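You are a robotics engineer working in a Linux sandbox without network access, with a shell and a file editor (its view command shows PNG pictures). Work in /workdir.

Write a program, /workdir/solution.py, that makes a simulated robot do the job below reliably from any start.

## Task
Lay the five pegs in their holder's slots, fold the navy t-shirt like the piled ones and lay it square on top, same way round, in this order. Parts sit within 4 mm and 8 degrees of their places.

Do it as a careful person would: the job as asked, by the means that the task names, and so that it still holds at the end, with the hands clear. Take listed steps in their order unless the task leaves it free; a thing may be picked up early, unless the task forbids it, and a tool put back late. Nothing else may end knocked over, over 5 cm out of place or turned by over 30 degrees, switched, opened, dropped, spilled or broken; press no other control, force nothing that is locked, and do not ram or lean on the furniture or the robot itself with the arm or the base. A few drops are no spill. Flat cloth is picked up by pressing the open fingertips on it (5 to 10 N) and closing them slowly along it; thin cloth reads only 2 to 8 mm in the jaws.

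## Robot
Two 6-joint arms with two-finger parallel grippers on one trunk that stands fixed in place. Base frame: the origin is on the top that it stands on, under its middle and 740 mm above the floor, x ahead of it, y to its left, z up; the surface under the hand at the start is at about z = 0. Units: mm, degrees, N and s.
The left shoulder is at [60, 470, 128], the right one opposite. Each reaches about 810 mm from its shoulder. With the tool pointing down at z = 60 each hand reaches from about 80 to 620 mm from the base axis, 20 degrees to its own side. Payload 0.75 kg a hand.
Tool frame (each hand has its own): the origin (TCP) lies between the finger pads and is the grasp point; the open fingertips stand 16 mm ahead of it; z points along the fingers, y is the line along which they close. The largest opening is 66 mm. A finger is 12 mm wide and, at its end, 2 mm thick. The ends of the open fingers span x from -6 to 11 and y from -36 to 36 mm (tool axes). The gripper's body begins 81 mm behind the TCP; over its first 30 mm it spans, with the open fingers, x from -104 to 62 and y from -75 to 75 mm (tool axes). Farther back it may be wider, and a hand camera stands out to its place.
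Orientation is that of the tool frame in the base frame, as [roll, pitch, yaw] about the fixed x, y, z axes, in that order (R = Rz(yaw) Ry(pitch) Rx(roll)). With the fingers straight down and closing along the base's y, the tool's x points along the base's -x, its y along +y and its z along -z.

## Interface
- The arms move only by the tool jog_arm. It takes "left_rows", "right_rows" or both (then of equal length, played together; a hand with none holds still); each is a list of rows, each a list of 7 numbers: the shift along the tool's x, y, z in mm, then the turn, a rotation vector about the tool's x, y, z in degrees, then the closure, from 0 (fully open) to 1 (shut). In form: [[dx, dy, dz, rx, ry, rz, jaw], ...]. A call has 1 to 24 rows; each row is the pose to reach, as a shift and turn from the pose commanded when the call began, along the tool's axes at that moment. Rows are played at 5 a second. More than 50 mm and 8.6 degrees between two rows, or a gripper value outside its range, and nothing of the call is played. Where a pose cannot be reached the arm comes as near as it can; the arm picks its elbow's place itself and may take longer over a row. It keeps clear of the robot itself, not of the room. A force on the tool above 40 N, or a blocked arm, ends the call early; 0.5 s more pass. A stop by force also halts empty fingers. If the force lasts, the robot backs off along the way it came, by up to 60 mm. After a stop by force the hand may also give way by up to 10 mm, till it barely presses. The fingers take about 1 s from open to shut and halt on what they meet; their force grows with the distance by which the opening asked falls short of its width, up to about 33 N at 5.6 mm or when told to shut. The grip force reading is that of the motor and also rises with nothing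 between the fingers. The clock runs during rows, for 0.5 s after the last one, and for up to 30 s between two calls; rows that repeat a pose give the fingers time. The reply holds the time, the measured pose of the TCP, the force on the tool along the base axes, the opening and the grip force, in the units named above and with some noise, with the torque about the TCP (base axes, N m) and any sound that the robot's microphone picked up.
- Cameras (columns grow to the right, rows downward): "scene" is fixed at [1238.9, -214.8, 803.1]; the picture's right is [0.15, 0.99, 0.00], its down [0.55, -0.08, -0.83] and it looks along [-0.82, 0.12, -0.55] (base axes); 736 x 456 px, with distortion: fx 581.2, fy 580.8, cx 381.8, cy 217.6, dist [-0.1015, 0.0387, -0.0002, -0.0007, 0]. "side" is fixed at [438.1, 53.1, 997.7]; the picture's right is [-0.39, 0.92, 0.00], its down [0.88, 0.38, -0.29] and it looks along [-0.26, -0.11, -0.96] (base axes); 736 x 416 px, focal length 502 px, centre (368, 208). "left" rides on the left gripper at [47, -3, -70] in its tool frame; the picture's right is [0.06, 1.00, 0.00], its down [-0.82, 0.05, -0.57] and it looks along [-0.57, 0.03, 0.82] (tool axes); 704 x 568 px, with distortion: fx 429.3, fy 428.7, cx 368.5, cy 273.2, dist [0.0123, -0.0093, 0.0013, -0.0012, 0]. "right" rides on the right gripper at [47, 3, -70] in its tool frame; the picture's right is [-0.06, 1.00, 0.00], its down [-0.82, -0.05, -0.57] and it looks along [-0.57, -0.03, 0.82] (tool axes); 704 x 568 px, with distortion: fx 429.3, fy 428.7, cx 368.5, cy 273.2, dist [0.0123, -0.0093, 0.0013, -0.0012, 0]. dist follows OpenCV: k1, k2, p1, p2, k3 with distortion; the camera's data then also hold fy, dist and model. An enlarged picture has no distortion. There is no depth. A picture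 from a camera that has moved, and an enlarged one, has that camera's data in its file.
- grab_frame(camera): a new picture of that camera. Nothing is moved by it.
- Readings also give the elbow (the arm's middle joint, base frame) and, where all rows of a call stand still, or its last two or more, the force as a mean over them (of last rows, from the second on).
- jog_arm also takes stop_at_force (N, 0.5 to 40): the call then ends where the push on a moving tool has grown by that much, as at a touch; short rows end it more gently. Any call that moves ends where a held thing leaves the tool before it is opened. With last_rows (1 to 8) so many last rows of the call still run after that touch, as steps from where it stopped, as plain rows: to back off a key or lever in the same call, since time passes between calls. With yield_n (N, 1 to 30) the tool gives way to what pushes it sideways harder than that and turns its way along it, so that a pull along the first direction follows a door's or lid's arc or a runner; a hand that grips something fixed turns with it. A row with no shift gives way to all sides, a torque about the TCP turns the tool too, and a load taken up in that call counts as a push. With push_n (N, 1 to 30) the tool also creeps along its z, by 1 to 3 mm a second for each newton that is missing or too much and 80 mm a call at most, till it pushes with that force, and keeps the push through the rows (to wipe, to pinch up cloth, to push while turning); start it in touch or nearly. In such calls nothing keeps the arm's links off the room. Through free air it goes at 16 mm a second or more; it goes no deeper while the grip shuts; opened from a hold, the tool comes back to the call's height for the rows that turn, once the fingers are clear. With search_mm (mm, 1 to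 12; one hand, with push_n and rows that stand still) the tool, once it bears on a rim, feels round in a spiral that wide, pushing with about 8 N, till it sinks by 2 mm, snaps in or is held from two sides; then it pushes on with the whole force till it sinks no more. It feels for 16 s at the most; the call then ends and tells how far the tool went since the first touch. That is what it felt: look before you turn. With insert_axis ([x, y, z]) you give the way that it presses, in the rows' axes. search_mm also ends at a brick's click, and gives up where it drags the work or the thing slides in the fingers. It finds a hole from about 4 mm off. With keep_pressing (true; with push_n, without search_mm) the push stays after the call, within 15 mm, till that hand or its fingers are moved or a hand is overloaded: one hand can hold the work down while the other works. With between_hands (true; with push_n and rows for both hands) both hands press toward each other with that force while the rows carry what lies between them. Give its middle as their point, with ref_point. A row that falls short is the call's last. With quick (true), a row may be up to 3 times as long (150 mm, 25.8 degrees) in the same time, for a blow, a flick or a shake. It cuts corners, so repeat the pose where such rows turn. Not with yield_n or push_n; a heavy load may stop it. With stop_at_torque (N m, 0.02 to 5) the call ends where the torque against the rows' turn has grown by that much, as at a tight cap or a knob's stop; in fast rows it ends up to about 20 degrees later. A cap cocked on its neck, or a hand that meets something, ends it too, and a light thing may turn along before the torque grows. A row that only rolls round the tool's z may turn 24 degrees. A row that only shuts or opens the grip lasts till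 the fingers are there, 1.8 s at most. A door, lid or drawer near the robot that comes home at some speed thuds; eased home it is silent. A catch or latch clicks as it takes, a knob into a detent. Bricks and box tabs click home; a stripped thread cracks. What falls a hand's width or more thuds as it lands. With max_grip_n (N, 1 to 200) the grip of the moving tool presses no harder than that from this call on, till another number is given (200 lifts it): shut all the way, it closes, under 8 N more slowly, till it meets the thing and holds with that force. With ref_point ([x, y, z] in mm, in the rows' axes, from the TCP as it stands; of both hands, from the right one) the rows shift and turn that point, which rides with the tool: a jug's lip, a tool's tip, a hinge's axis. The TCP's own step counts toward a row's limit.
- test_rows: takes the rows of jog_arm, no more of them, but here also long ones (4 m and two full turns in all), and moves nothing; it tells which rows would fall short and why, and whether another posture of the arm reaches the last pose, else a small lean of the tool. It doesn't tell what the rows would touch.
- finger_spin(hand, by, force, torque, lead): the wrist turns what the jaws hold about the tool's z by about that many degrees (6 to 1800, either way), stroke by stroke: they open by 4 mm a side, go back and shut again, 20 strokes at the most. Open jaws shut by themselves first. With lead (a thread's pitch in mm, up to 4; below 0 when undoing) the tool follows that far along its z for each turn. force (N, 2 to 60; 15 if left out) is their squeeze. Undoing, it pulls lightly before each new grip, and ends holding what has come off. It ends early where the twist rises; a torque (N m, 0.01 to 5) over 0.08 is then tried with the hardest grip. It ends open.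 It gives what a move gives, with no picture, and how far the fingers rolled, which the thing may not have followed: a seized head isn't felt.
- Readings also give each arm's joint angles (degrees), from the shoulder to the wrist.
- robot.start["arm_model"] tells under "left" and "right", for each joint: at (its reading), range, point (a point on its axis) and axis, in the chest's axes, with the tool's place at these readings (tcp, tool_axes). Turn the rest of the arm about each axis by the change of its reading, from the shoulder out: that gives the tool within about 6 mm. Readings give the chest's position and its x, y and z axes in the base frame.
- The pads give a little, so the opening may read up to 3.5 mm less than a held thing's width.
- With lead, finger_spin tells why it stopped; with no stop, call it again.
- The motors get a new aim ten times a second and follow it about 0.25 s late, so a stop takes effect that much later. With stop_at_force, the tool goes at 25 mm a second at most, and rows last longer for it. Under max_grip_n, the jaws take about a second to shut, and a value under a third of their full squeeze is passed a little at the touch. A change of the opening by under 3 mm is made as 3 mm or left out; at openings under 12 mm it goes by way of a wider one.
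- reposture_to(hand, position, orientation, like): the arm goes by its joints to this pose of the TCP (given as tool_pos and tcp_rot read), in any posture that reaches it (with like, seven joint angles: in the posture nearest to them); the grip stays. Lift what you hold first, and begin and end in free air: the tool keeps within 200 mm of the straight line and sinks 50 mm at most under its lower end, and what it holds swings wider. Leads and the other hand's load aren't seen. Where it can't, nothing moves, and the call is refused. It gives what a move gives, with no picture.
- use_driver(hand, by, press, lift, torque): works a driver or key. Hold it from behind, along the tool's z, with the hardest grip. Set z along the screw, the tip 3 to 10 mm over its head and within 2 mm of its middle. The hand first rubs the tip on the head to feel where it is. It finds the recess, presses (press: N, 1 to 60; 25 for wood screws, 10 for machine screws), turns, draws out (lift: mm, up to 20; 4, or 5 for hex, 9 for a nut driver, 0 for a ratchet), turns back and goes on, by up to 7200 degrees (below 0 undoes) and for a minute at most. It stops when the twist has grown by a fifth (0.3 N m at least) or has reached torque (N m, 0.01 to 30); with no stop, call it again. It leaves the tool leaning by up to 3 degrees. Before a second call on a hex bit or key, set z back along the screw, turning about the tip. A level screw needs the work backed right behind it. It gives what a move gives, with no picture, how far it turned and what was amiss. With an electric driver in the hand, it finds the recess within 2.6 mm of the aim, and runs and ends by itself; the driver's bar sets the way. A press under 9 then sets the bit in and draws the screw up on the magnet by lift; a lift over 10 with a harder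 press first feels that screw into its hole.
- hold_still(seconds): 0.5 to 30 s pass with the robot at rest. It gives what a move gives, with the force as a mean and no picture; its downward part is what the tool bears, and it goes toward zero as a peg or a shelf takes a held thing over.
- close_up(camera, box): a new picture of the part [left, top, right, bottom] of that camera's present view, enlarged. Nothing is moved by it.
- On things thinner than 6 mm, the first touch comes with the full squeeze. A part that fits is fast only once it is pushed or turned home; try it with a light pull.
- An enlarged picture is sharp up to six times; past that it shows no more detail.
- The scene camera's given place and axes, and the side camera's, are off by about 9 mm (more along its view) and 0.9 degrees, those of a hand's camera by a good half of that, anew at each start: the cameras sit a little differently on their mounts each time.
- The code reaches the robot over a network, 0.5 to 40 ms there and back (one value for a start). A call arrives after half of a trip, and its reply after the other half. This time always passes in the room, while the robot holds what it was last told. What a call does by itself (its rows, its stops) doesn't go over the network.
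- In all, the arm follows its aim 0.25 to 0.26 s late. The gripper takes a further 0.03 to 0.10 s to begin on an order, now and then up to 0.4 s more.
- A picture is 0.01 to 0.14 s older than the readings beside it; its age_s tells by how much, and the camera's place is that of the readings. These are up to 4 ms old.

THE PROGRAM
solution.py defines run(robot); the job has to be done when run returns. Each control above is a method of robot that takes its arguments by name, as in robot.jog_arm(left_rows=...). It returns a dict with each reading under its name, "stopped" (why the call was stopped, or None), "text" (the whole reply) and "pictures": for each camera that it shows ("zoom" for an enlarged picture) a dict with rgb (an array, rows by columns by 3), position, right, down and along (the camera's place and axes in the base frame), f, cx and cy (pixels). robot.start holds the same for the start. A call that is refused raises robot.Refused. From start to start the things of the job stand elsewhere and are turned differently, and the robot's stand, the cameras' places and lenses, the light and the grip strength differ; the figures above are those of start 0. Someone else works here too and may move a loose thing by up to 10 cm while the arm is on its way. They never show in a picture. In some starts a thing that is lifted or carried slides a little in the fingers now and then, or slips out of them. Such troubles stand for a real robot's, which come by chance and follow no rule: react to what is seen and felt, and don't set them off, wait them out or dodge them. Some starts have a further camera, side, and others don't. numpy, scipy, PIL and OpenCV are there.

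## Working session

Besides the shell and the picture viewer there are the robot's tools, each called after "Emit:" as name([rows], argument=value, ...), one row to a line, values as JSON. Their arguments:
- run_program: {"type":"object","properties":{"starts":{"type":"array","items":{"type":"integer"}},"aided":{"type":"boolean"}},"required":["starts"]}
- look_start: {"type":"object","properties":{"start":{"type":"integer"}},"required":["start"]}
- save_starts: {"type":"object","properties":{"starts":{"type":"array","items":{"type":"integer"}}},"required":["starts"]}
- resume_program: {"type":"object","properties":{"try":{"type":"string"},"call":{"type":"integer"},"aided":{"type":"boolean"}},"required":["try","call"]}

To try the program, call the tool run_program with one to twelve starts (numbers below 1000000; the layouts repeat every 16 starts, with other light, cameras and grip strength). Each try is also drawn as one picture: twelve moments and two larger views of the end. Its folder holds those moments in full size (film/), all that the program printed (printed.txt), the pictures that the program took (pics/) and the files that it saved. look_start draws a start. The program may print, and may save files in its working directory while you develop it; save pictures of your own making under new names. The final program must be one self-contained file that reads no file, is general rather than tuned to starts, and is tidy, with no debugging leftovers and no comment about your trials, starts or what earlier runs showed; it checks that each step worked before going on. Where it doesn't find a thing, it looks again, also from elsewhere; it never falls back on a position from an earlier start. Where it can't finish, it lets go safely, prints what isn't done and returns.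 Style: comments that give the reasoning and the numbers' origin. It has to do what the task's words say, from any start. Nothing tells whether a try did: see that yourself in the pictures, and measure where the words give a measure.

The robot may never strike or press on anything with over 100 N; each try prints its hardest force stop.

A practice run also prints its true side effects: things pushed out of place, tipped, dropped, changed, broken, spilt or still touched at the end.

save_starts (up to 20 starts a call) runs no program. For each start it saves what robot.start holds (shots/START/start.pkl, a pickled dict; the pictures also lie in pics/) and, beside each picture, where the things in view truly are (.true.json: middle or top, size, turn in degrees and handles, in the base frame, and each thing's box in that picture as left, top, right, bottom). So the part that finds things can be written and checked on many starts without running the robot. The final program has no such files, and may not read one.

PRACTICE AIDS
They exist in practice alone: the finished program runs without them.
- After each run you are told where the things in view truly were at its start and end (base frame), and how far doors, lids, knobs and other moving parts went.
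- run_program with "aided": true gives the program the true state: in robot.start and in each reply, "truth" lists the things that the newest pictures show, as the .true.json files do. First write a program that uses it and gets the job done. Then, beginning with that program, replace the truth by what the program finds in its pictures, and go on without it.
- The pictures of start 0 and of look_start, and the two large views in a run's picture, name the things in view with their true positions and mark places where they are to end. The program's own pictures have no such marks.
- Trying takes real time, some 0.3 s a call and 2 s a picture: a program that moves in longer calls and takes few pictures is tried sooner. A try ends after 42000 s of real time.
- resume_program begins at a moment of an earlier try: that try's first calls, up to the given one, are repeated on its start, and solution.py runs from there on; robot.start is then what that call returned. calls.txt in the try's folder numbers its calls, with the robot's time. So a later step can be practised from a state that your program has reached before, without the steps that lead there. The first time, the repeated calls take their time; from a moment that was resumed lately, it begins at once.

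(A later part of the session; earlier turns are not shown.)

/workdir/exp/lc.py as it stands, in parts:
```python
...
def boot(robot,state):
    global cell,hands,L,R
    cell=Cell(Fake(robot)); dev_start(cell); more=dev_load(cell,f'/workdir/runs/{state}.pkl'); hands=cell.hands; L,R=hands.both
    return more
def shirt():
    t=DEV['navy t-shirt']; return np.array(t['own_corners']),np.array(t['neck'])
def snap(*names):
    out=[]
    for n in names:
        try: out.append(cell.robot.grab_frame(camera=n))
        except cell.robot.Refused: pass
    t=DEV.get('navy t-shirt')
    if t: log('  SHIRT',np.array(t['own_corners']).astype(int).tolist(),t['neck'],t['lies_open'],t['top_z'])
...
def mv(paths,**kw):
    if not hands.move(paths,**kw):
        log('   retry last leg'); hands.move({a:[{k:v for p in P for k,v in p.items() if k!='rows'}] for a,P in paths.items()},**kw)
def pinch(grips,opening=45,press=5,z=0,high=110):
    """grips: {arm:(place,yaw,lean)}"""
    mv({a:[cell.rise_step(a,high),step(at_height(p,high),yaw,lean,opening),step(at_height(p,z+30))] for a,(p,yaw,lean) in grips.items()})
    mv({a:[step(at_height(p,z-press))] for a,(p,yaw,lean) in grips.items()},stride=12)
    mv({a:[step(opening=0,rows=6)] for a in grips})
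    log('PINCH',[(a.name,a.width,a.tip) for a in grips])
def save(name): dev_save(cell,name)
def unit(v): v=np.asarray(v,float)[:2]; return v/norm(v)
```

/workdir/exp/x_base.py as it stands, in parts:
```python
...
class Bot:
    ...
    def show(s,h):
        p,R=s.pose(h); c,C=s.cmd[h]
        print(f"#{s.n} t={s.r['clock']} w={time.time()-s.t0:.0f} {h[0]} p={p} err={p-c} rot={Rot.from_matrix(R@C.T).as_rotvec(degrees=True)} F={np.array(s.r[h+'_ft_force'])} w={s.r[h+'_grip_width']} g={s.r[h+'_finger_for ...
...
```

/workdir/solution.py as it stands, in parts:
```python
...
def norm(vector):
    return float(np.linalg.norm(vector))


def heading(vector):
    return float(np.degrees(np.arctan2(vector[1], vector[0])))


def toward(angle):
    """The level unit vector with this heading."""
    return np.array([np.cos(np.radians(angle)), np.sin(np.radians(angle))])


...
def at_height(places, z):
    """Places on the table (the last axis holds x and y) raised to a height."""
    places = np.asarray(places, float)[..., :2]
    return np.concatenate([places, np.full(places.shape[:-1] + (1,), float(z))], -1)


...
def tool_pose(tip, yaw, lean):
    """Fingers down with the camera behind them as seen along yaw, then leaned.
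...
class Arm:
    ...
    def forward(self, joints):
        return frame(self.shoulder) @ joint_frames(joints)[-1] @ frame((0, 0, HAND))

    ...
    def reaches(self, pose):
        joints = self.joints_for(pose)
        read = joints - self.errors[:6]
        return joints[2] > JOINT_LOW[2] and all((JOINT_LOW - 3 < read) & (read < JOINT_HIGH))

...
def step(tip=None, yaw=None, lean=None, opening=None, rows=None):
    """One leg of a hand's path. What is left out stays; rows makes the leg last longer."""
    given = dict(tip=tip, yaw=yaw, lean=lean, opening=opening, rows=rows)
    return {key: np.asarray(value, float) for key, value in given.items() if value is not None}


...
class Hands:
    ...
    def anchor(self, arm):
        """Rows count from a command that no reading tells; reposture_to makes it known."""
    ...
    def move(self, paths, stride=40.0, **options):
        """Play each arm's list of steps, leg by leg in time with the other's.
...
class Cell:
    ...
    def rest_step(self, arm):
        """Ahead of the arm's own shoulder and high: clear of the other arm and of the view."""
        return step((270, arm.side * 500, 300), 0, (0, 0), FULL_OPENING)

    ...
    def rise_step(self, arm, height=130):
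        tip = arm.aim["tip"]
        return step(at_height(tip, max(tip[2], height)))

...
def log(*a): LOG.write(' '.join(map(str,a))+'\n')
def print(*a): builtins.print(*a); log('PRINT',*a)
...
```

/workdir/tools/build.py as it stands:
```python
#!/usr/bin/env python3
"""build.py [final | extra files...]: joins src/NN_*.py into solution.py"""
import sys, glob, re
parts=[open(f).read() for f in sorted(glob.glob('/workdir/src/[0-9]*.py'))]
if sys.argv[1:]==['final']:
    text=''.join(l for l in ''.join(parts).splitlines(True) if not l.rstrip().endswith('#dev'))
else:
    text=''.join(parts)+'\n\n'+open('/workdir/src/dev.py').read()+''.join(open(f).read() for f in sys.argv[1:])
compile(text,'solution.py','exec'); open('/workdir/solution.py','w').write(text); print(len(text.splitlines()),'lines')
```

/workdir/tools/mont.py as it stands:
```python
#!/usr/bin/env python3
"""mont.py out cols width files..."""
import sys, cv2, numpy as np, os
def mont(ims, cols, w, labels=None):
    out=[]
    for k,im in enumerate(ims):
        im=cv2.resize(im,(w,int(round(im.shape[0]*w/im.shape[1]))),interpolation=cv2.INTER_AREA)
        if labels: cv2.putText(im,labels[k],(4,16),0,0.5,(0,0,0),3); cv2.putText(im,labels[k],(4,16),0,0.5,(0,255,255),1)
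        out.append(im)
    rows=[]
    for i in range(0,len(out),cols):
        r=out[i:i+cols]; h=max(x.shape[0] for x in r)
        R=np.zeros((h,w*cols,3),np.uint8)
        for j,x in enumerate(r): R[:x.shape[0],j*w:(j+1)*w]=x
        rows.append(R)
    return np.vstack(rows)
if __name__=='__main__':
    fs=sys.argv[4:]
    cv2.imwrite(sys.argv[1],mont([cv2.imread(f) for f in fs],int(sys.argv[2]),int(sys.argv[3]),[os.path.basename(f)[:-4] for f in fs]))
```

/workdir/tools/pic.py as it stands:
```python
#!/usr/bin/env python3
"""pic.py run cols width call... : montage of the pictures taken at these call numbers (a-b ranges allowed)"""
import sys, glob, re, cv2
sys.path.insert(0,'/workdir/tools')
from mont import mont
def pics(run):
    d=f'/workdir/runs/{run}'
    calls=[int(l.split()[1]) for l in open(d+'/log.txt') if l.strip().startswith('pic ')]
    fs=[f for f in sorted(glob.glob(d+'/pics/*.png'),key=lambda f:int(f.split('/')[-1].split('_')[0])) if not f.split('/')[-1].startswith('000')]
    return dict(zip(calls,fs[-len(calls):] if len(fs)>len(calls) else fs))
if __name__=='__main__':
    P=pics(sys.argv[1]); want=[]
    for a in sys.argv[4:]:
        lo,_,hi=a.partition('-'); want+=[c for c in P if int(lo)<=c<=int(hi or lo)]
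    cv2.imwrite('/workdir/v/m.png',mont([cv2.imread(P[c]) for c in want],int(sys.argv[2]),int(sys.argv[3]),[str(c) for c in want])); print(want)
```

View /workdir/v/m.png

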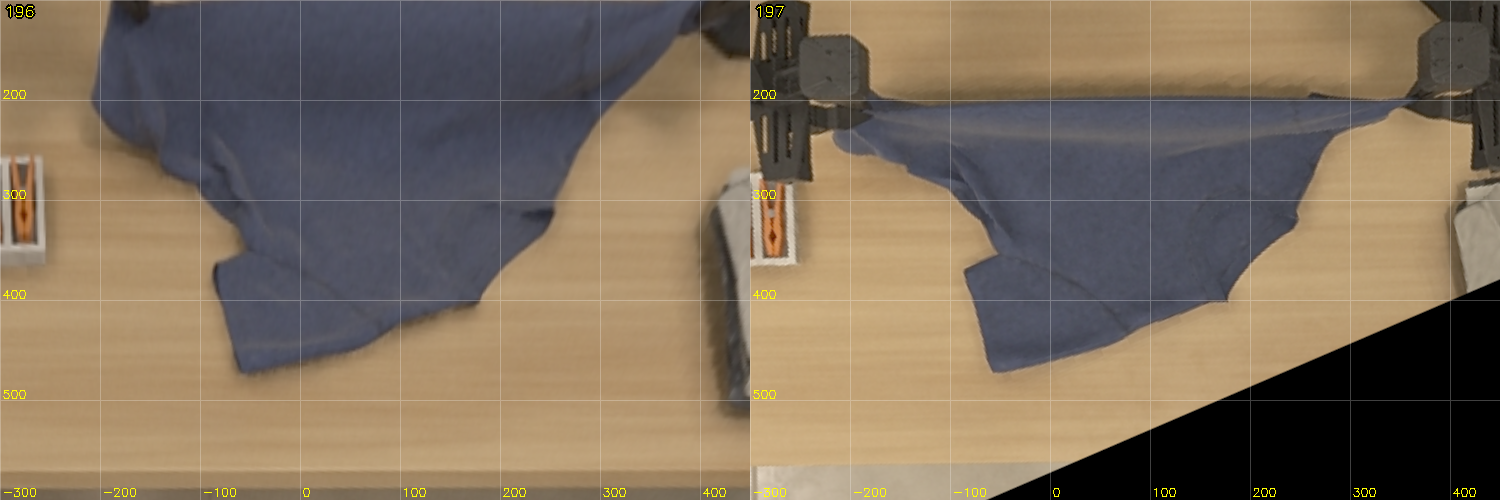

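```bash
cd /workdir
cat > exp/e5.py <<'EOF'
def arc(a,b,height,z_end=22,n=6):
    a,b=np.array(a[:2],float),np.array(b[:2],float); out=[]
    for k in range(1,n+1):
        t=np.pi*k/n; out.append(step(at_height(a+(b-a)*(1-np.cos(t))/2,max(height*np.sin(t),z_end))))
    return out
def release(*arms,opening=30,up=90):
    mv({a:[step(opening=opening,rows=3),step(a.aim['tip']+(0,0,up))] for a in arms})
def run(robot):
    boot(robot,'014_start0/s2')
    mv({L:[step((185,335,20),lean=(0,-10))],R:[step((185,-160,30),lean=(0,10))]})
    release(L,R); snap('side')
    pinch({L:((238,274),-23,(0,0)),R:((421,76),107,(0,0))},high=100)
    snap('side')
    mv({L:[step((238,274,150)),step((260,262,460),-80),step((110,262,450))],R:[step((421,76,150)),step((260,-22,460),80),step((110,-22,450))]})
    snap('scene','side'); save('s1')
    mv({a:[step((150,y,415)),step((525,y,25))] for a,y in((L,262),(R,-22))})
    release(L,R); mv({a:[cell.rest_step(a)] for a in(L,R)},stride=48)
    snap('scene','side'); save('s2')
    C,neck=shirt(); hem=(C[0]+C[1])[:2]/2; v=unit(hem-neck[:2]); u=unit(C[0]-C[1])
    for arm,S,s in((L,C[3],1),(R,C[2],-1)):
        g=S[:2]-s*u*16+v*14; off=(g-hem)@u; end=g+2*(s*105-off)*u+s*u*12
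        pinch({arm:(g,heading(-v),(0,0))},opening=36,high=70)
        mv({arm:arc(g,end,0.6*norm(end-g)/2)}); release(arm); mv({arm:[step(arm.aim['tip']+(-60,s*220,100))]},stride=48)
        snap('side')
    snap('scene'); save('s3')
    C,neck=shirt()
    for arm,H,s in((L,C[0],1),(R,C[1],-1)):
        g=H[:2]-s*u*10-v*22; end=g-s*u*100
        pinch({arm:(g,heading(v)-s*0,(0,0))},opening=36,high=70)
        mv({arm:arc(g,end,40,15)}); release(arm); mv({arm:[step(arm.aim['tip']+(120,s*150,100))]},stride=48)
        snap('side')
    snap('scene'); save('s4')
EOF
python3 tools/build.py exp/lc.py exp/e5.py && python3 -m py_compile solution.py
```

```text
1470 lines
```

Emit:
resume_program(try="014_start0", call=197, aided=true)

```text
start 0: the program ran to its end; ended at 413 s after 48 calls; force stops 0; side effects: none; picture: runs/015_start0/film.png
truly, at the start (base frame, mm): peg holder middle [325.0, -342.0, 8.0], turned -177.0 degrees; line peg middle [430.0, 59.0, 8.0], turned 112.0 degrees; line peg middle [368.0, -62.0, 8.0], turned 111.0 degrees; line peg middle [438.0, -167.0, 8.0], turned -122.0 degrees; line peg middle [212.0, 54.0, 8.0], turned -133.0 degrees; line peg middle [240.0, -16.0, 8.0], turned 10.0 degrees; navy t-shirt middle [371.0, 252.0, 26.0], its own corners (two of the hem, then the upper outer ends) [[427.0, 272.0, 6.0], [398.0, 227.0, 2.0], [363.0, 286.0, 1.0], [363.0, 106.0, 7.0]], the middle of its top edge [329.0, 216.0, 2.0], 20% lying open
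truly, at the end (base frame, mm): peg holder middle [321.0, -333.0, 8.0], turned -178.0 degrees; line peg middle [323.0, -404.0, 14.0], turned -175.0 degrees; navy t-shirt middle [312.0, -187.0, 19.0], its own corners (two of the hem, then the upper outer ends) [[318.0, -62.0, 2.0], [183.0, -12.0, 2.0], [350.0, -302.0, 32.0], [335.0, -154.0, 1.0]], the middle of its top edge [373.0, -319.0, 2.0], 39% lying open
```

```bash
cd /workdir && cut -c1-200 runs/015_start0/log.txt | grep -v friction && python3 tools/pic.py 015_start0 3 640 198-300
```

```text
    t=322.6 w=327 #198 n=3 l tip=[186.1 333.   21.2] miss=[ 1.1 -2.   1.2] F=[ 0.1 -2.5  1.3] w=2.8
    t=322.6 w=327 #198 n=3 r tip=[ 185.2 -155.5   32.6] miss=[0.2 4.5 2.6] F=[-1.2 -0.7 -0.4] w=3.8
    t=324.9 w=361 #199 n=6 l tip=[185.3 336.6 111.8] miss=[0.3 1.6 1.8] F=[-0.1 -0.2 -1.3] w=29.7
    t=324.9 w=361 #199 n=6 r tip=[ 185.3 -159.4  120.6] miss=[0.3 0.6 0.6] F=[ 0.5 -0.1 -2.7] w=29.7
    pic 200 side
  SHIRT [[319, -23, 2], [192, -167, 3], [481, -48, 6], [182, 258, 1]] [360.0, 204.0, 2.0] 0.61 51.0
    t=328.1 w=364 #201 n=13 l tip=[237.8 274.7  28.8] miss=[-0.2  0.7 -1.2] F=[ 0.5 -0.6  1.1] w=43.4
    t=328.1 w=364 #201 n=13 r tip=[417.8  77.5  29.1] miss=[-3.2  1.5 -0.9] F=[-4.9 -7.5 -0.2] w=44.8
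    t=329.9 w=384 #202 n=3 l tip=[242.1 269.4   2. ] miss=[ 4.1 -4.6  7. ] F=[-2.4  5.8 31. ] w=45.5
    t=329.9 w=384 #202 n=3 r tip=[420.   81.9   9.2] miss=[-1.   5.9 14.2] F=[-4.6 -7.3  7.6] w=44.8
    t=337.3 w=469 #203 n=6 l tip=[240.6 263.4   2.7] miss=[  2.6 -10.6   7.7] F=[-3.4 -2.  16.3] w=0.0
    t=337.3 w=469 #203 n=6 r tip=[418.3  81.4   4.3] miss=[-2.7  5.4  9.3] F=[-1.8 -1.6  3.2] w=1.8
PINCH [('left', 0.0, array([240.6, 263.4,   2.7])), ('right', 1.8, array([418.3,  81.4,   4.3]))]
    pic 204 side
  SHIRT [[320, -22, 2], [192, -168, 2], [487, -44, 12], [201, 270, 1]] [369.0, 209.0, 2.0] 0.62 50.0
    t=338.6 w=481 #205 n=19 l tip=[236.7 274.  104. ] miss=[ 126.7   12.  -346. ] F=[-0.6 -0.1 -2.4] w=0.0 !! stopped in row 3 (left hand): the held thing left the tool; the commanded pose is now the 
    t=338.6 w=481 #205 n=19 r tip=[415.8  77.5  91.4] miss=[ 305.8   99.5 -358.6] F=[ 0.2 -0.5 -2.4] w=1.8 !! stopped in row 3 (left hand): the held thing left the tool; the commanded pose is now the 
   retry last leg
    t=342.0 w=505 #206 n=14 l tip=[105.5 262.7 454.1] miss=[-4.5  0.7  4.1] F=[ 0.4  1.  -3.9] w=0.0
    t=342.0 w=505 #206 n=14 r tip=[101.7 -29.9 453.1] miss=[-8.3 -7.9  3.1] F=[0.4 4.1 4.5] w=1.8
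    pic 207 scene
    pic 208 side
  SHIRT [[175, 32, 2], [11, -79, 44], [130, -78, 330], [187, -22, 74]] [126.0, -65.0, 337.0] 0.12 466.0
SAVED s1 after call 208
    t=345.9 w=533 #209 n=16 l tip=[526.  262.8  31.2] miss=[1.  0.8 6.2] F=[-6.1  1.  -0.5] w=0.0
    t=345.9 w=533 #209 n=16 r tip=[525.7 -16.6  42.8] miss=[ 0.7  5.4 17.8] F=[-6.6 -6.2 -1. ] w=1.8
    t=347.9 w=542 #210 n=6 l tip=[526.8 260.7 118.3] miss=[ 1.8 -1.3  3.3] F=[ 0.5  0.7 -1.5] w=29.7
    t=347.9 w=542 #210 n=6 r tip=[523.4 -18.8 126. ] miss=[-1.6  3.2 11. ] F=[ 0.6  0.3 -2.3] w=30.1
    t=351.2 w=545 #211 n=14 l tip=[267.3 497.9 302.6] miss=[-2.7 -2.1  2.6] F=[-0.5  0.  -2.5] w=65.5
    t=351.2 w=545 #211 n=14 r tip=[ 265.4 -503.5  305.3] miss=[-4.6 -3.5  5.3] F=[ 0.3  0.6 -1.9] w=66.1
    pic 212 scene
    pic 213 side
  SHIRT [[178, 32, 2], [140, -93, 2], [444, -42, 1], [257, 21, 1]] [424.0, -28.0, 2.0] 0.36 46.0
SAVED s2 after call 213
    t=355.6 w=554 #214 n=16 l tip=[243.1   3.2  36.3] miss=[ 4.7 -2.4  6.3] F=[ 0.3 -1.   2.7] w=35.0
    t=356.7 w=566 #215 n=3 l tip=[243.6   1.5  10.2] miss=[ 5.3 -4.  15.2] F=[-0.5  3.1 12.7] w=35.3
    t=359.3 w=604 #216 n=6 l tip=[245.    1.9   9.5] miss=[ 6.6 -3.7 14.5] F=[-1.   5.8  7.3] w=4.5
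PINCH [('left', 4.5, array([245. ,   1.9,   9.5]))]
    t=361.0 w=625 #217 n=6 l tip=[272.  106.9  24.7] miss=[ 2.5 -0.9  2.7] F=[ 2.  -5.  -2.1] w=4.5
    t=362.9 w=644 #218 n=6 l tip=[273.5 106.1 116.3] miss=[ 4.1 -1.7  4.3] F=[ 0.4  1.  -2. ] w=30.1
    t=364.7 w=645 #219 n=6 l tip=[209.5 326.2 214.4] miss=[ 0.1 -1.6  2.4] F=[ 2.  -2.1  2.1] w=30.1
    pic 220 side
  SHIRT [[195, 98, 2], [135, -34, 2], [442, -38, 1], [277, 82, 1]] [418.0, -12.0, 2.0] 0.39 48.0
    t=369.0 w=648 #221 n=16 r tip=[432.1 -24.5  44.9] miss=[-2.6  2.3 14.9] F=[-1.1 -0.9  1. ] w=35.3
    t=370.2 w=658 #222 n=3 r tip=[434.6 -21.7   9.6] miss=[-0.   5.1 14.6] F=[0.  0.1 1.9] w=35.3
    t=372.9 w=687 #223 n=6 r tip=[434.2 -22.3  10.5] miss=[-0.5  4.5 15.5] F=[-1.6 -1.  -0.7] w=2.8
PINCH [('right', 2.8, array([434.2, -22.3,  10.5]))]
    t=376.6 w=744 #224 n=16 r tip=[ 327.1 -391.2   25.8] miss=[5.7 8.2 3.8] F=[ 1.4  0.4 10.3] w=2.8
    t=378.6 w=770 #225 n=6 r tip=[ 323.5 -396.3  115.3] miss=[2.1 3.1 3.3] F=[-0.4  0.  -1. ] w=29.7
    t=380.3 w=771 #226 n=6 r tip=[ 261.5 -621.3  207.1] miss=[ 0.1 -1.9 -4.9] F=[-1.5  1.3 -1.7] w=29.7
    pic 227 side
  SHIRT [[312, -76, 2], [150, -126, 2], [372, -321, 24], [334, -161, 1]] [379.0, -321.0, 2.0] 0.4 51.0
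    pic 228 scene
  SHIRT [[312, -76, 2], [150, -126, 2], [372, -321, 24], [334, -161, 1]] [379.0, -321.0, 2.0] 0.4 51.0
SAVED s3 after call 228
    t=385.8 w=776 #229 n=24 l tip=[320.4 -39.7  93.1] miss=[ 3.3 -2.   6.7] F=[-5.2  8.5 -1.7] w=36.0
    t=387.1 w=777 #230 n=4 l tip=[331.9 -85.2  38.5] miss=[0.8 0.1 8.5] F=[-3.8  7.8 -0.3] w=36.0
    t=388.5 w=787 #231 n=3 l tip=[333.4 -88.3   6.2] miss=[ 2.3 -3.  11.2] F=[0.1 0.6 8.6] w=36.0
    t=391.9 w=828 #232 n=6 l tip=[334.9 -87.4   5.2] miss=[ 3.8 -2.  10.2] F=[ 1.7 -5.2  1.9] w=0.0
PINCH [('left', 0.0, array([334.9, -87.4,   5.2]))]
    t=393.6 w=850 #233 n=6 l tip=[ 305.2 -182.7   22.1] miss=[ 3.2 -1.7  7.1] F=[-3.2  9.5  0. ] w=0.0
    t=395.4 w=872 #234 n=6 l tip=[ 304.9 -183.1  103. ] miss=[ 2.9 -2.  -2. ] F=[ 0.  -0.3 -1.8] w=30.4
    t=397.0 w=873 #235 n=5 l tip=[427.6 -30.4 204.3] miss=[ 5.6  0.6 -0.7] F=[ 4.8 -7.7  2.4] w=30.4
    pic 236 side
  SHIRT [[312, -76, 2], [150, -125, 2], [373, -318, 23], [334, -158, 1]] [379.0, -321.0, 2.0] 0.4 54.0
    t=402.4 w=877 #237 n=24 r tip=[ 183.3 -170.7   92.9] miss=[-1.6  3.6  6.6] F=[-1.3 -3.4 -0.4] w=36.0
    t=403.8 w=878 #238 n=4 r tip=[ 175.7 -113.8   35.1] miss=[0.8 2.4 5.1] F=[0.  0.8 1.1] w=36.0
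    t=405.0 w=887 #239 n=3 r tip=[ 175.8 -111.4    2.7] miss=[0.9 4.8 7.7] F=[-0.7 -0.4  7.8] w=36.0
    t=407.8 w=916 #240 n=6 r tip=[ 176.8 -110.6    3.7] miss=[1.9 5.6 8.7] F=[ 0.4 -0.4  0.1] w=2.1
PINCH [('right', 2.1, array([ 176.8, -110.6,    3.7]))]
    t=409.6 w=935 #241 n=6 r tip=[206.3 -14.4  26. ] miss=[ 2.3  6.2 11. ] F=[-1.2 -4.9 -0.2] w=2.1
    t=411.5 w=947 #242 n=6 r tip=[203.9 -18.2 112.1] miss=[-0.1  2.3  7.1] F=[ 1.2  0.  -1.1] w=30.4
    t=413.1 w=948 #243 n=5 r tip=[ 324.3 -172.8  214.7] miss=[ 0.3 -2.3  9.7] F=[ 1.   0.5 -3.3] w=30.4
    pic 244 side
  SHIRT [[318, -62, 2], [183, -12, 2], [350, -302, 32], [335, -154, 1]] [373.0, -319.0, 2.0] 0.39 57.0
    pic 245 scene
  SHIRT [[318, -62, 2], [183, -12, 2], [350, -302, 32], [335, -154, 1]] [373.0, -319.0, 2.0] 0.39 57.0
SAVED s4 after call 245
[200, 204, 207, 208, 212, 213, 220, 227, 228, 236, 244, 245]
```

View /workdir/v/m.png

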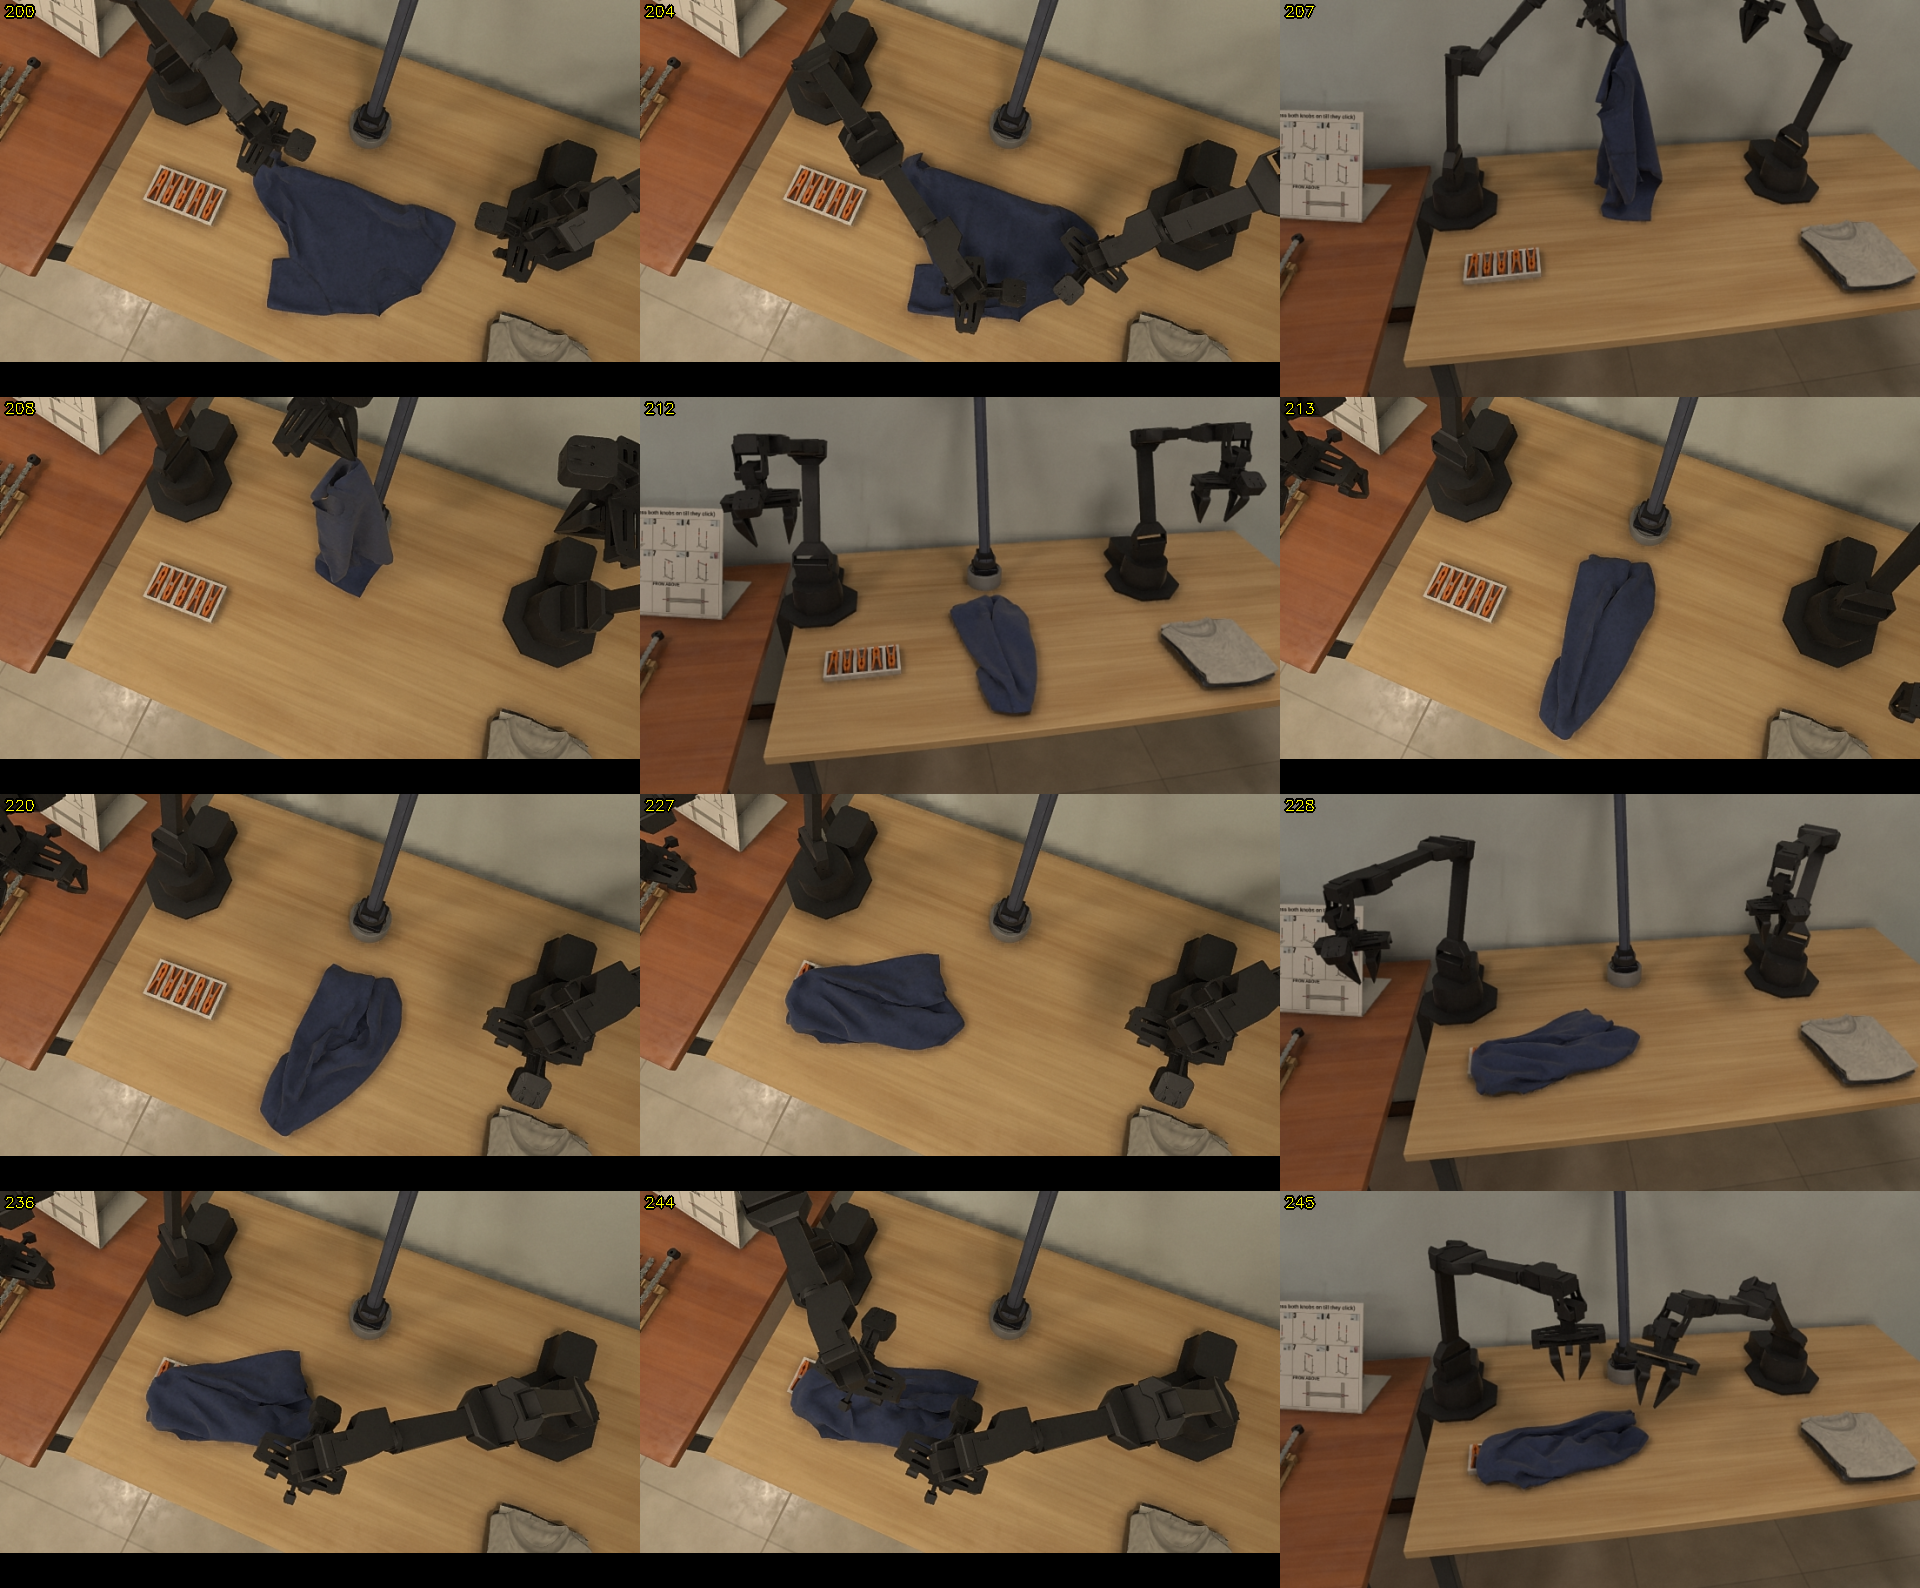

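```bash
cd /workdir && ls runs; grep -n -i "push\|crept\|pressed" runs/00[4-7]*/log.txt runs/00[4-7]*/printed.txt 2>/dev/null | cut -c1-420 | head -20; grep -n "push_n" runs/007*/calls.txt | cut -c1-300 | head; sed -n 1,60p exp/e3.py | cut -c1-220
```

```text
002_start13
003_start13
004_start0
004_start10
004_start13
004_start7
005_start0
006_start0
007_start0
008_start0
008_start3
008_start5
008_start8
009_start0
009_start7
010_start0
010_start5
011_start0
011_start1
011_start10
011_start13
011_start14
011_start15
011_start2
011_start3
011_start4
011_start6
011_start7
011_start8
012_start0
012_start1
012_start6
012_start7
013_start13
013_start2
013_start3
013_start4
013_start5
013_start9
014_start0
015_start0
def run(robot):
    b=Bot(robot); b.load('004_start0'); b.snap('scene')
    P=[[300,-90,590],[300,-20,480],[300,180,300],[300,400,160]]
    b.move(left=[(p,tool(-65,l,-65)) for p,l in zip(P,(110,90,60,40))],right=([300,-330,250],tool(60,10,60)))
    b.snap('scene','side','right')
    H=b.corners()[1]; d=np.array([300,400])-H[:2]; d=d/np.linalg.norm(d)
    pinch(b,'right',H[:2]+20*d,np.degrees(np.arctan2(d[1],d[0])),look=False,opening=50)
    b.snap('right')
    if b.r['right_grip_width']<.5: return
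    b.move(left=[([350,400,300],None),([400,370,400],tool(-70,40,-70))],right=[([350,-100,200],tool(80,20,80)),([400,-140,400],tool(70,40,70))])
    b.snap('scene','side')
    b.move(left=[([450,370,330],None),([250,370,100],tool(-70,20,-70))],right=[([450,-140,330],None),([250,-140,100],tool(70,20,70))])
    b.snap('scene','side')
    b.save()
```

```bash
cd /workdir && BOX=100,600,-300,450 RES=1.3 python3 tools/top.py 015_start0 s2 2 200 204; sed -n 1,400p src/50_pegs.py | grep -n "def \|class " 
```

```text
[200, 204]
3:class PegJob:
15:    def __init__(self, cell):
24:    def run(self):
44:    def slot(self, number, turn=0):
47:    def over_holder(self, place, margin=0.0):
51:    def survey(self):
79:    def inspect_slots(self):
110:    def sight_holder(self, view):
118:    def height_in_slot(self, views, number):
134:    def pegs_in(self, view, least):
149:    def note_pegs(self, view, least=0.5):
154:    def peg_in_hand(self, view, expected):
169:    def best_grip(self, arm, peg):
186:    def move_one(self):
187:        def trouble(peg):
206:    def slot_path(self, held, number, turn):
212:        def tool(gap, height):
223:    def choose_slot(self, held):
233:    def near_cloth(self, places, radius):
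240:    def pick(self, arm, peg):
275:    def sight_peg(self, arm, peg):
283:    def travel(self, arm, tool):
293:    def lay_aside(self, arm, held, peg):
318:    def seat(self, held):
341:    def dip(self, hover, inside, home):
```

View /workdir/v/m.png

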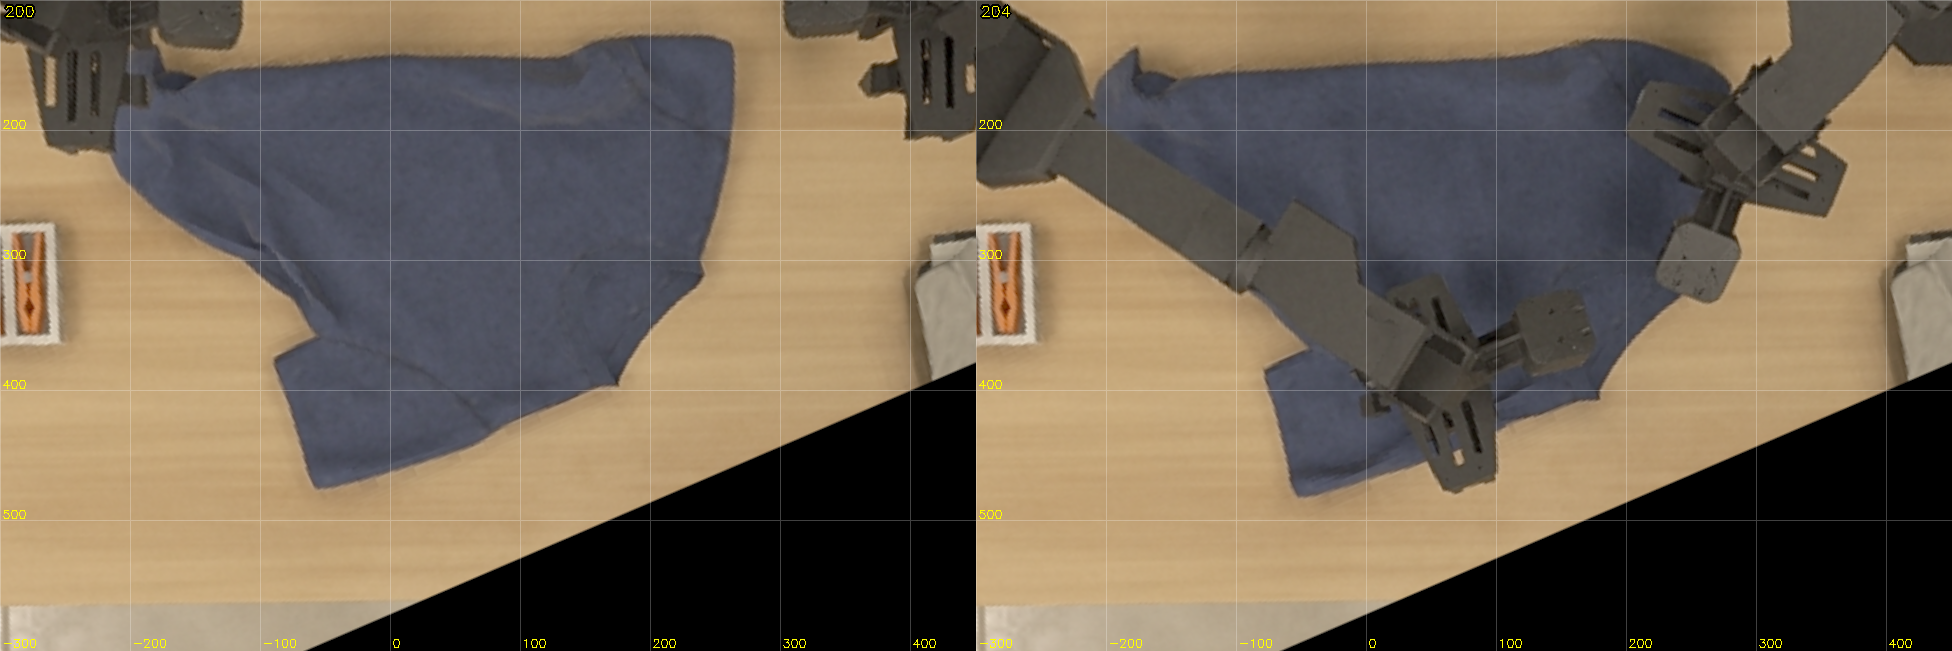

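```bash
cd /workdir && python3 - <<'EOF'
import re
s=open('exp/lc.py').read()
i=s.index('def pinch('); j=s.index('def save(')
s=s[:i]+'''def pinch_lean(arm,tip,yaw):
    for a in sorted(range(-48,49,2),key=abs):
        if all(arm.reaches(tool_pose(at_height(tip,z),yaw,a*toward(yaw))) for z in(-8,40)): return a*toward(yaw)
    raise SystemExit(f'unreachable {arm.name} {tip} {yaw}')
def pinch(grips,opening=45,press=6,z=0,high=100,must=True):
    """grips: {arm:(place,yaw)}"""
    mv({a:[cell.rise_step(a,high),step(at_height(p,high),yaw,pinch_lean(a,p,yaw),opening),step(at_height(p,z+16))] for a,(p,yaw) in grips.items()},stride=46)
    mv({a:[step(at_height(p,z+8))] for a,(p,yaw) in grips.items()})
    hands.move({a:[step(rows=1),step(opening=0,rows=5)] for a in grips},push_n=press)
    for a in grips: a.command=a.forward(a.joints); a.aim=dict(a.aim,tip=a.tip)
    if any(a.aim['opening']>1 for a in grips): mv({a:[step(opening=0,rows=2)] for a in grips})
    log('PINCH',[(a.name,a.width,a.tip) for a in grips])
    if must and any(a.width<.6 for a in grips): snap('side'); raise SystemExit('pinch missed')
def holding(*arms):
    if any(a.width<.6 for a in arms): snap('side'); raise SystemExit('lost')
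def arc(a,b,height,z_end=22,n=6):
    a,b=np.array(a[:2],float),np.array(b[:2],float); out=[]
    for k in range(1,n+1):
        t=np.pi*k/n; out.append(step(at_height(a+(b-a)*(1-np.cos(t))/2,max(height*np.sin(t),z_end))))
    return out
def release(*arms,opening=30,up=90):
    mv({a:[step(opening=opening,rows=3),step(a.aim['tip']+(0,0,up))] for a in arms})
def run(robot):
    try: main(robot)
    except SystemExit as e: print('ABORT',e)
'''+s[j:]
open('exp/lc.py','w').write(s)
EOF
cat > exp/e5.py <<'EOF'
def main(robot):
    boot(robot,'014_start0/s2'); DEV['calls']=200
    for a,t in((L,(185,335,110)),(R,(185,-160,120))):
        a.aim=dict(a.aim,tip=np.array(t,float),lean=np.array((0,-10.*a.side)),opening=30.); hands.anchor(a)
    pinch({L:((220,230),0),R:((408,68),107)})
    snap('side')
    mv({L:[step((225,235,150)),step((260,255,440),-70),step((110,255,440))],R:[step((400,70,150)),step((260,-15,440),75,(0,0)),step((110,-15,440))]})
    holding(L,R); snap('scene','side'); save('s1')
    mv({a:[step((150,y,400)),step((520,y,22))] for a,y in((L,255),(R,-15))})
    release(L,R); mv({a:[cell.rest_step(a)] for a in(L,R)},stride=48)
    snap('scene','side'); save('s2')
    if DEV['navy t-shirt']['lies_open']<.8: raise SystemExit('not flat')
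    C,neck=shirt(); hem=(C[0]+C[1])[:2]/2; v=unit(hem-neck[:2]); u=unit(C[0]-C[1])
    for arm,S,s in((L,C[3],1),(R,C[2],-1)):
        g=S[:2]-s*u*34+v*10; off=(g-hem)@u; end=g+2*(s*105-off)*u+s*u*12
        pinch({arm:(g,heading(-v))},high=70)
        mv({arm:arc(g,end,0.6*norm(end-g)/2)}); release(arm); mv({arm:[step(arm.aim['tip']+(-60,s*220,100))]},stride=48)
        snap('side')
    snap('scene'); save('s3')
EOF
python3 tools/build.py exp/lc.py exp/e5.py && python3 -m py_compile solution.py
```

```text
1476 lines
```

Emit:
resume_program(try="015_start0", call=200, aided=true)

```text
start 0: the program ran to its end; ended at 351 s after 16 calls; force stops 0; side effects: none; picture: runs/016_start0/film.png
truly, at the start (base frame, mm): peg holder middle [325.0, -342.0, 8.0], turned -177.0 degrees; line peg middle [430.0, 59.0, 8.0], turned 112.0 degrees; line peg middle [368.0, -62.0, 8.0], turned 111.0 degrees; line peg middle [438.0, -167.0, 8.0], turned -122.0 degrees; line peg middle [212.0, 54.0, 8.0], turned -133.0 degrees; line peg middle [240.0, -16.0, 8.0], turned 10.0 degrees; navy t-shirt middle [371.0, 252.0, 26.0], its own corners (two of the hem, then the upper outer ends) [[427.0, 272.0, 6.0], [398.0, 227.0, 2.0], [363.0, 286.0, 1.0], [363.0, 106.0, 7.0]], the middle of its top edge [329.0, 216.0, 2.0], 20% lying open
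truly, at the end (base frame, mm): peg holder middle [322.0, -343.0, 8.0], turned -178.0 degrees; line peg middle [319.0, -274.0, 14.0], turned 1.0 degrees; line peg middle [322.0, -377.0, 14.0], turned 2.0 degrees; line peg middle [324.0, -408.0, 14.0], turned 179.0 degrees; line peg middle [322.0, -309.0, 14.0], turned -178.0 degrees; line peg middle [321.0, -344.0, 14.0], turned 2.0 degrees; navy t-shirt middle [361.0, 107.0, 8.0], its own corners (two of the hem, then the upper outer ends) [[120.0, 242.0, 5.0], [130.0, -10.0, 14.0], [430.0, -48.0, 1.0], [476.0, 264.0, 1.0]], the middle of its top edge [564.0, 118.0, 2.0], 75% lying open; piled t-shirt middle [412.0, 508.0, 31.0], turned 94.0 degrees; piled t-shirt middle [399.0, 513.0, 10.0], turned 91.0 degrees
ABORT not flat
```

```bash
cd /workdir && cat > tools/show.sh <<'EOF'
#!/bin/bash
# show.sh [cols] [width]: log + pictures of the newest run
cd /workdir; r=$(ls runs | sort | tail -1); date; echo $r; cut -c1-${CUT:-190} runs/$r/log.txt | grep -v "^friction\|^    pic" ; python3 tools/pic.py $r ${1:-3} ${2:-620} 0-9999
EOF
chmod +x tools/show.sh; CUT=400 tools/show.sh
```

```text
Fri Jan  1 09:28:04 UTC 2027
016_start0
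    t=332.6 w=30 #205 n=17 l tip=[218.8 231.4  15.3] miss=[-1.2  1.4 -0.7] F=[ 0.5 -1.   0.6] w=44.8
    t=332.6 w=30 #205 n=17 r tip=[403.6  69.6  15.6] miss=[-4.4  1.6 -0.4] F=[0.  0.6 0. ] w=44.4
    t=333.4 w=34 #206 n=1 l tip=[219.1 231.3   6.7] miss=[-0.9  1.3 -1.3] F=[ 0.3 -1.7  1.6] w=44.8
    t=333.4 w=34 #206 n=1 r tip=[404.6  69.2   8.1] miss=[-3.4  1.2  0.1] F=[0.3 1.3 0.9] w=44.4
    t=335.9 w=54 #207 n=6 l tip=[221.8 225.9   2.8] miss=[ 1.8 -4.1 -5.2] F=[-0.6 -0.4  9.3] w=2.8
    t=335.9 w=54 #207 n=6 r tip=[409.6  79.1   4.8] miss=[ 1.6 11.1 -3.2] F=[-4.9 -7.8  6.1] w=2.4
PINCH [('left', 2.8, array([221.8, 225.9,   2.8])), ('right', 2.4, array([409.6,  79.1,   4.8]))]
  SHIRT [[320, -22, 2], [192, -168, 2], [486, -36, 7], [193, 259, 1]] [360.0, 208.0, 2.0] 0.59 50.0
    t=340.8 w=95 #209 n=21 l tip=[113.9 250.1 440.6] miss=[ 3.9 -4.9  0.6] F=[ 0.3 -2.8  4.8] w=2.4
    t=340.8 w=95 #209 n=21 r tip=[ 98.4 -11.5 436.2] miss=[-11.6   3.5  -3.8] F=[0.2 6.  4.3] w=2.4
  SHIRT [[25, 238, 37], [46, -27, 27], [137, -45, 319], [167, 212, 331]] [165.0, 114.0, 424.0] 0.22 471.0
SAVED s1 after call 211
    t=344.7 w=128 #212 n=16 l tip=[518.3 253.3  18.6] miss=[-1.7 -1.7 -3.4] F=[-5.5  0.6 -1.3] w=2.4
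    t=344.7 w=128 #212 n=16 r tip=[511.  -10.5  15.9] miss=[-9.   4.5 -6.1] F=[-2.7 -0.8  0.4] w=2.4
    t=346.6 w=138 #213 n=6 l tip=[519.7 255.6 105.1] miss=[-0.3  0.6 -6.9] F=[-0.8  0.9 -1.8] w=29.7
    t=346.6 w=138 #213 n=6 r tip=[513.1  -8.9 106.4] miss=[-6.9  6.1 -5.6] F=[ 0.7  1.  -1.8] w=30.4
    t=350.5 w=141 #214 n=16 l tip=[267.5 497.2 301.9] miss=[-2.5 -2.8  1.9] F=[-0.6 -0.1 -2.6] w=65.8
    t=350.5 w=141 #214 n=16 r tip=[ 270.3 -499.   303.6] miss=[0.3 1.  3.6] F=[ 0.8  1.1 -1.7] w=66.1
  SHIRT [[120, 242, 5], [130, -10, 14], [430, -48, 1], [476, 264, 1]] [564.0, 118.0, 2.0] 0.75 38.0
SAVED s2 after call 216
PRINT ABORT not flat
[208, 210, 211, 215, 216]
```

View /workdir/v/m.png

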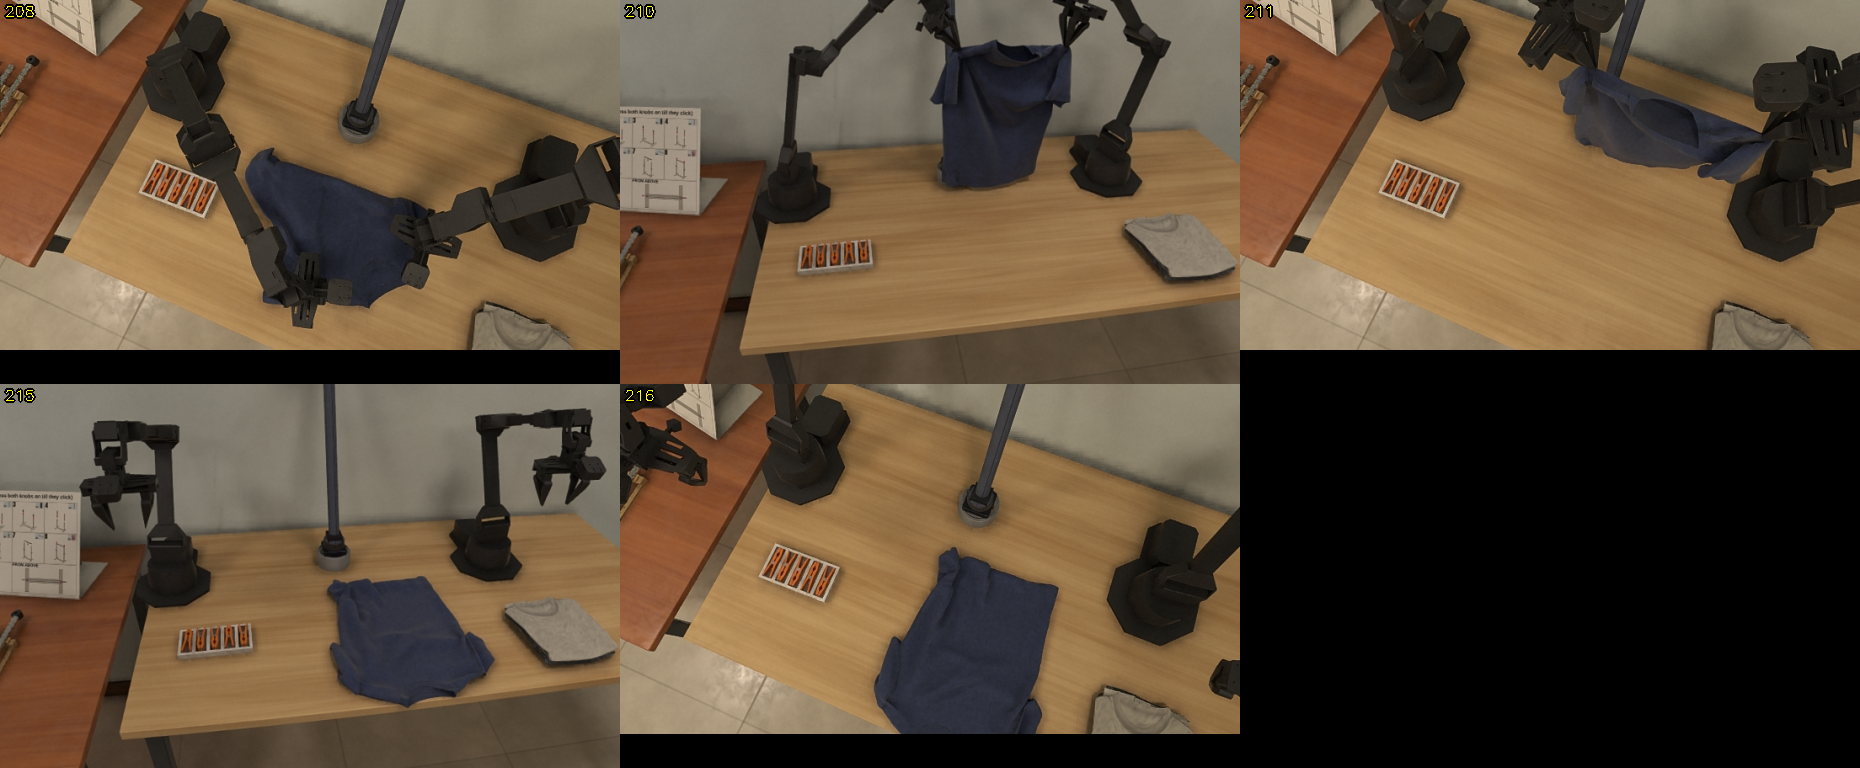

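```bash
cd /workdir && BOX=50,650,-150,680 RES=1.15 python3 tools/top.py 016_start0 s2 2 215 216
```

```text
[215, 216]
```

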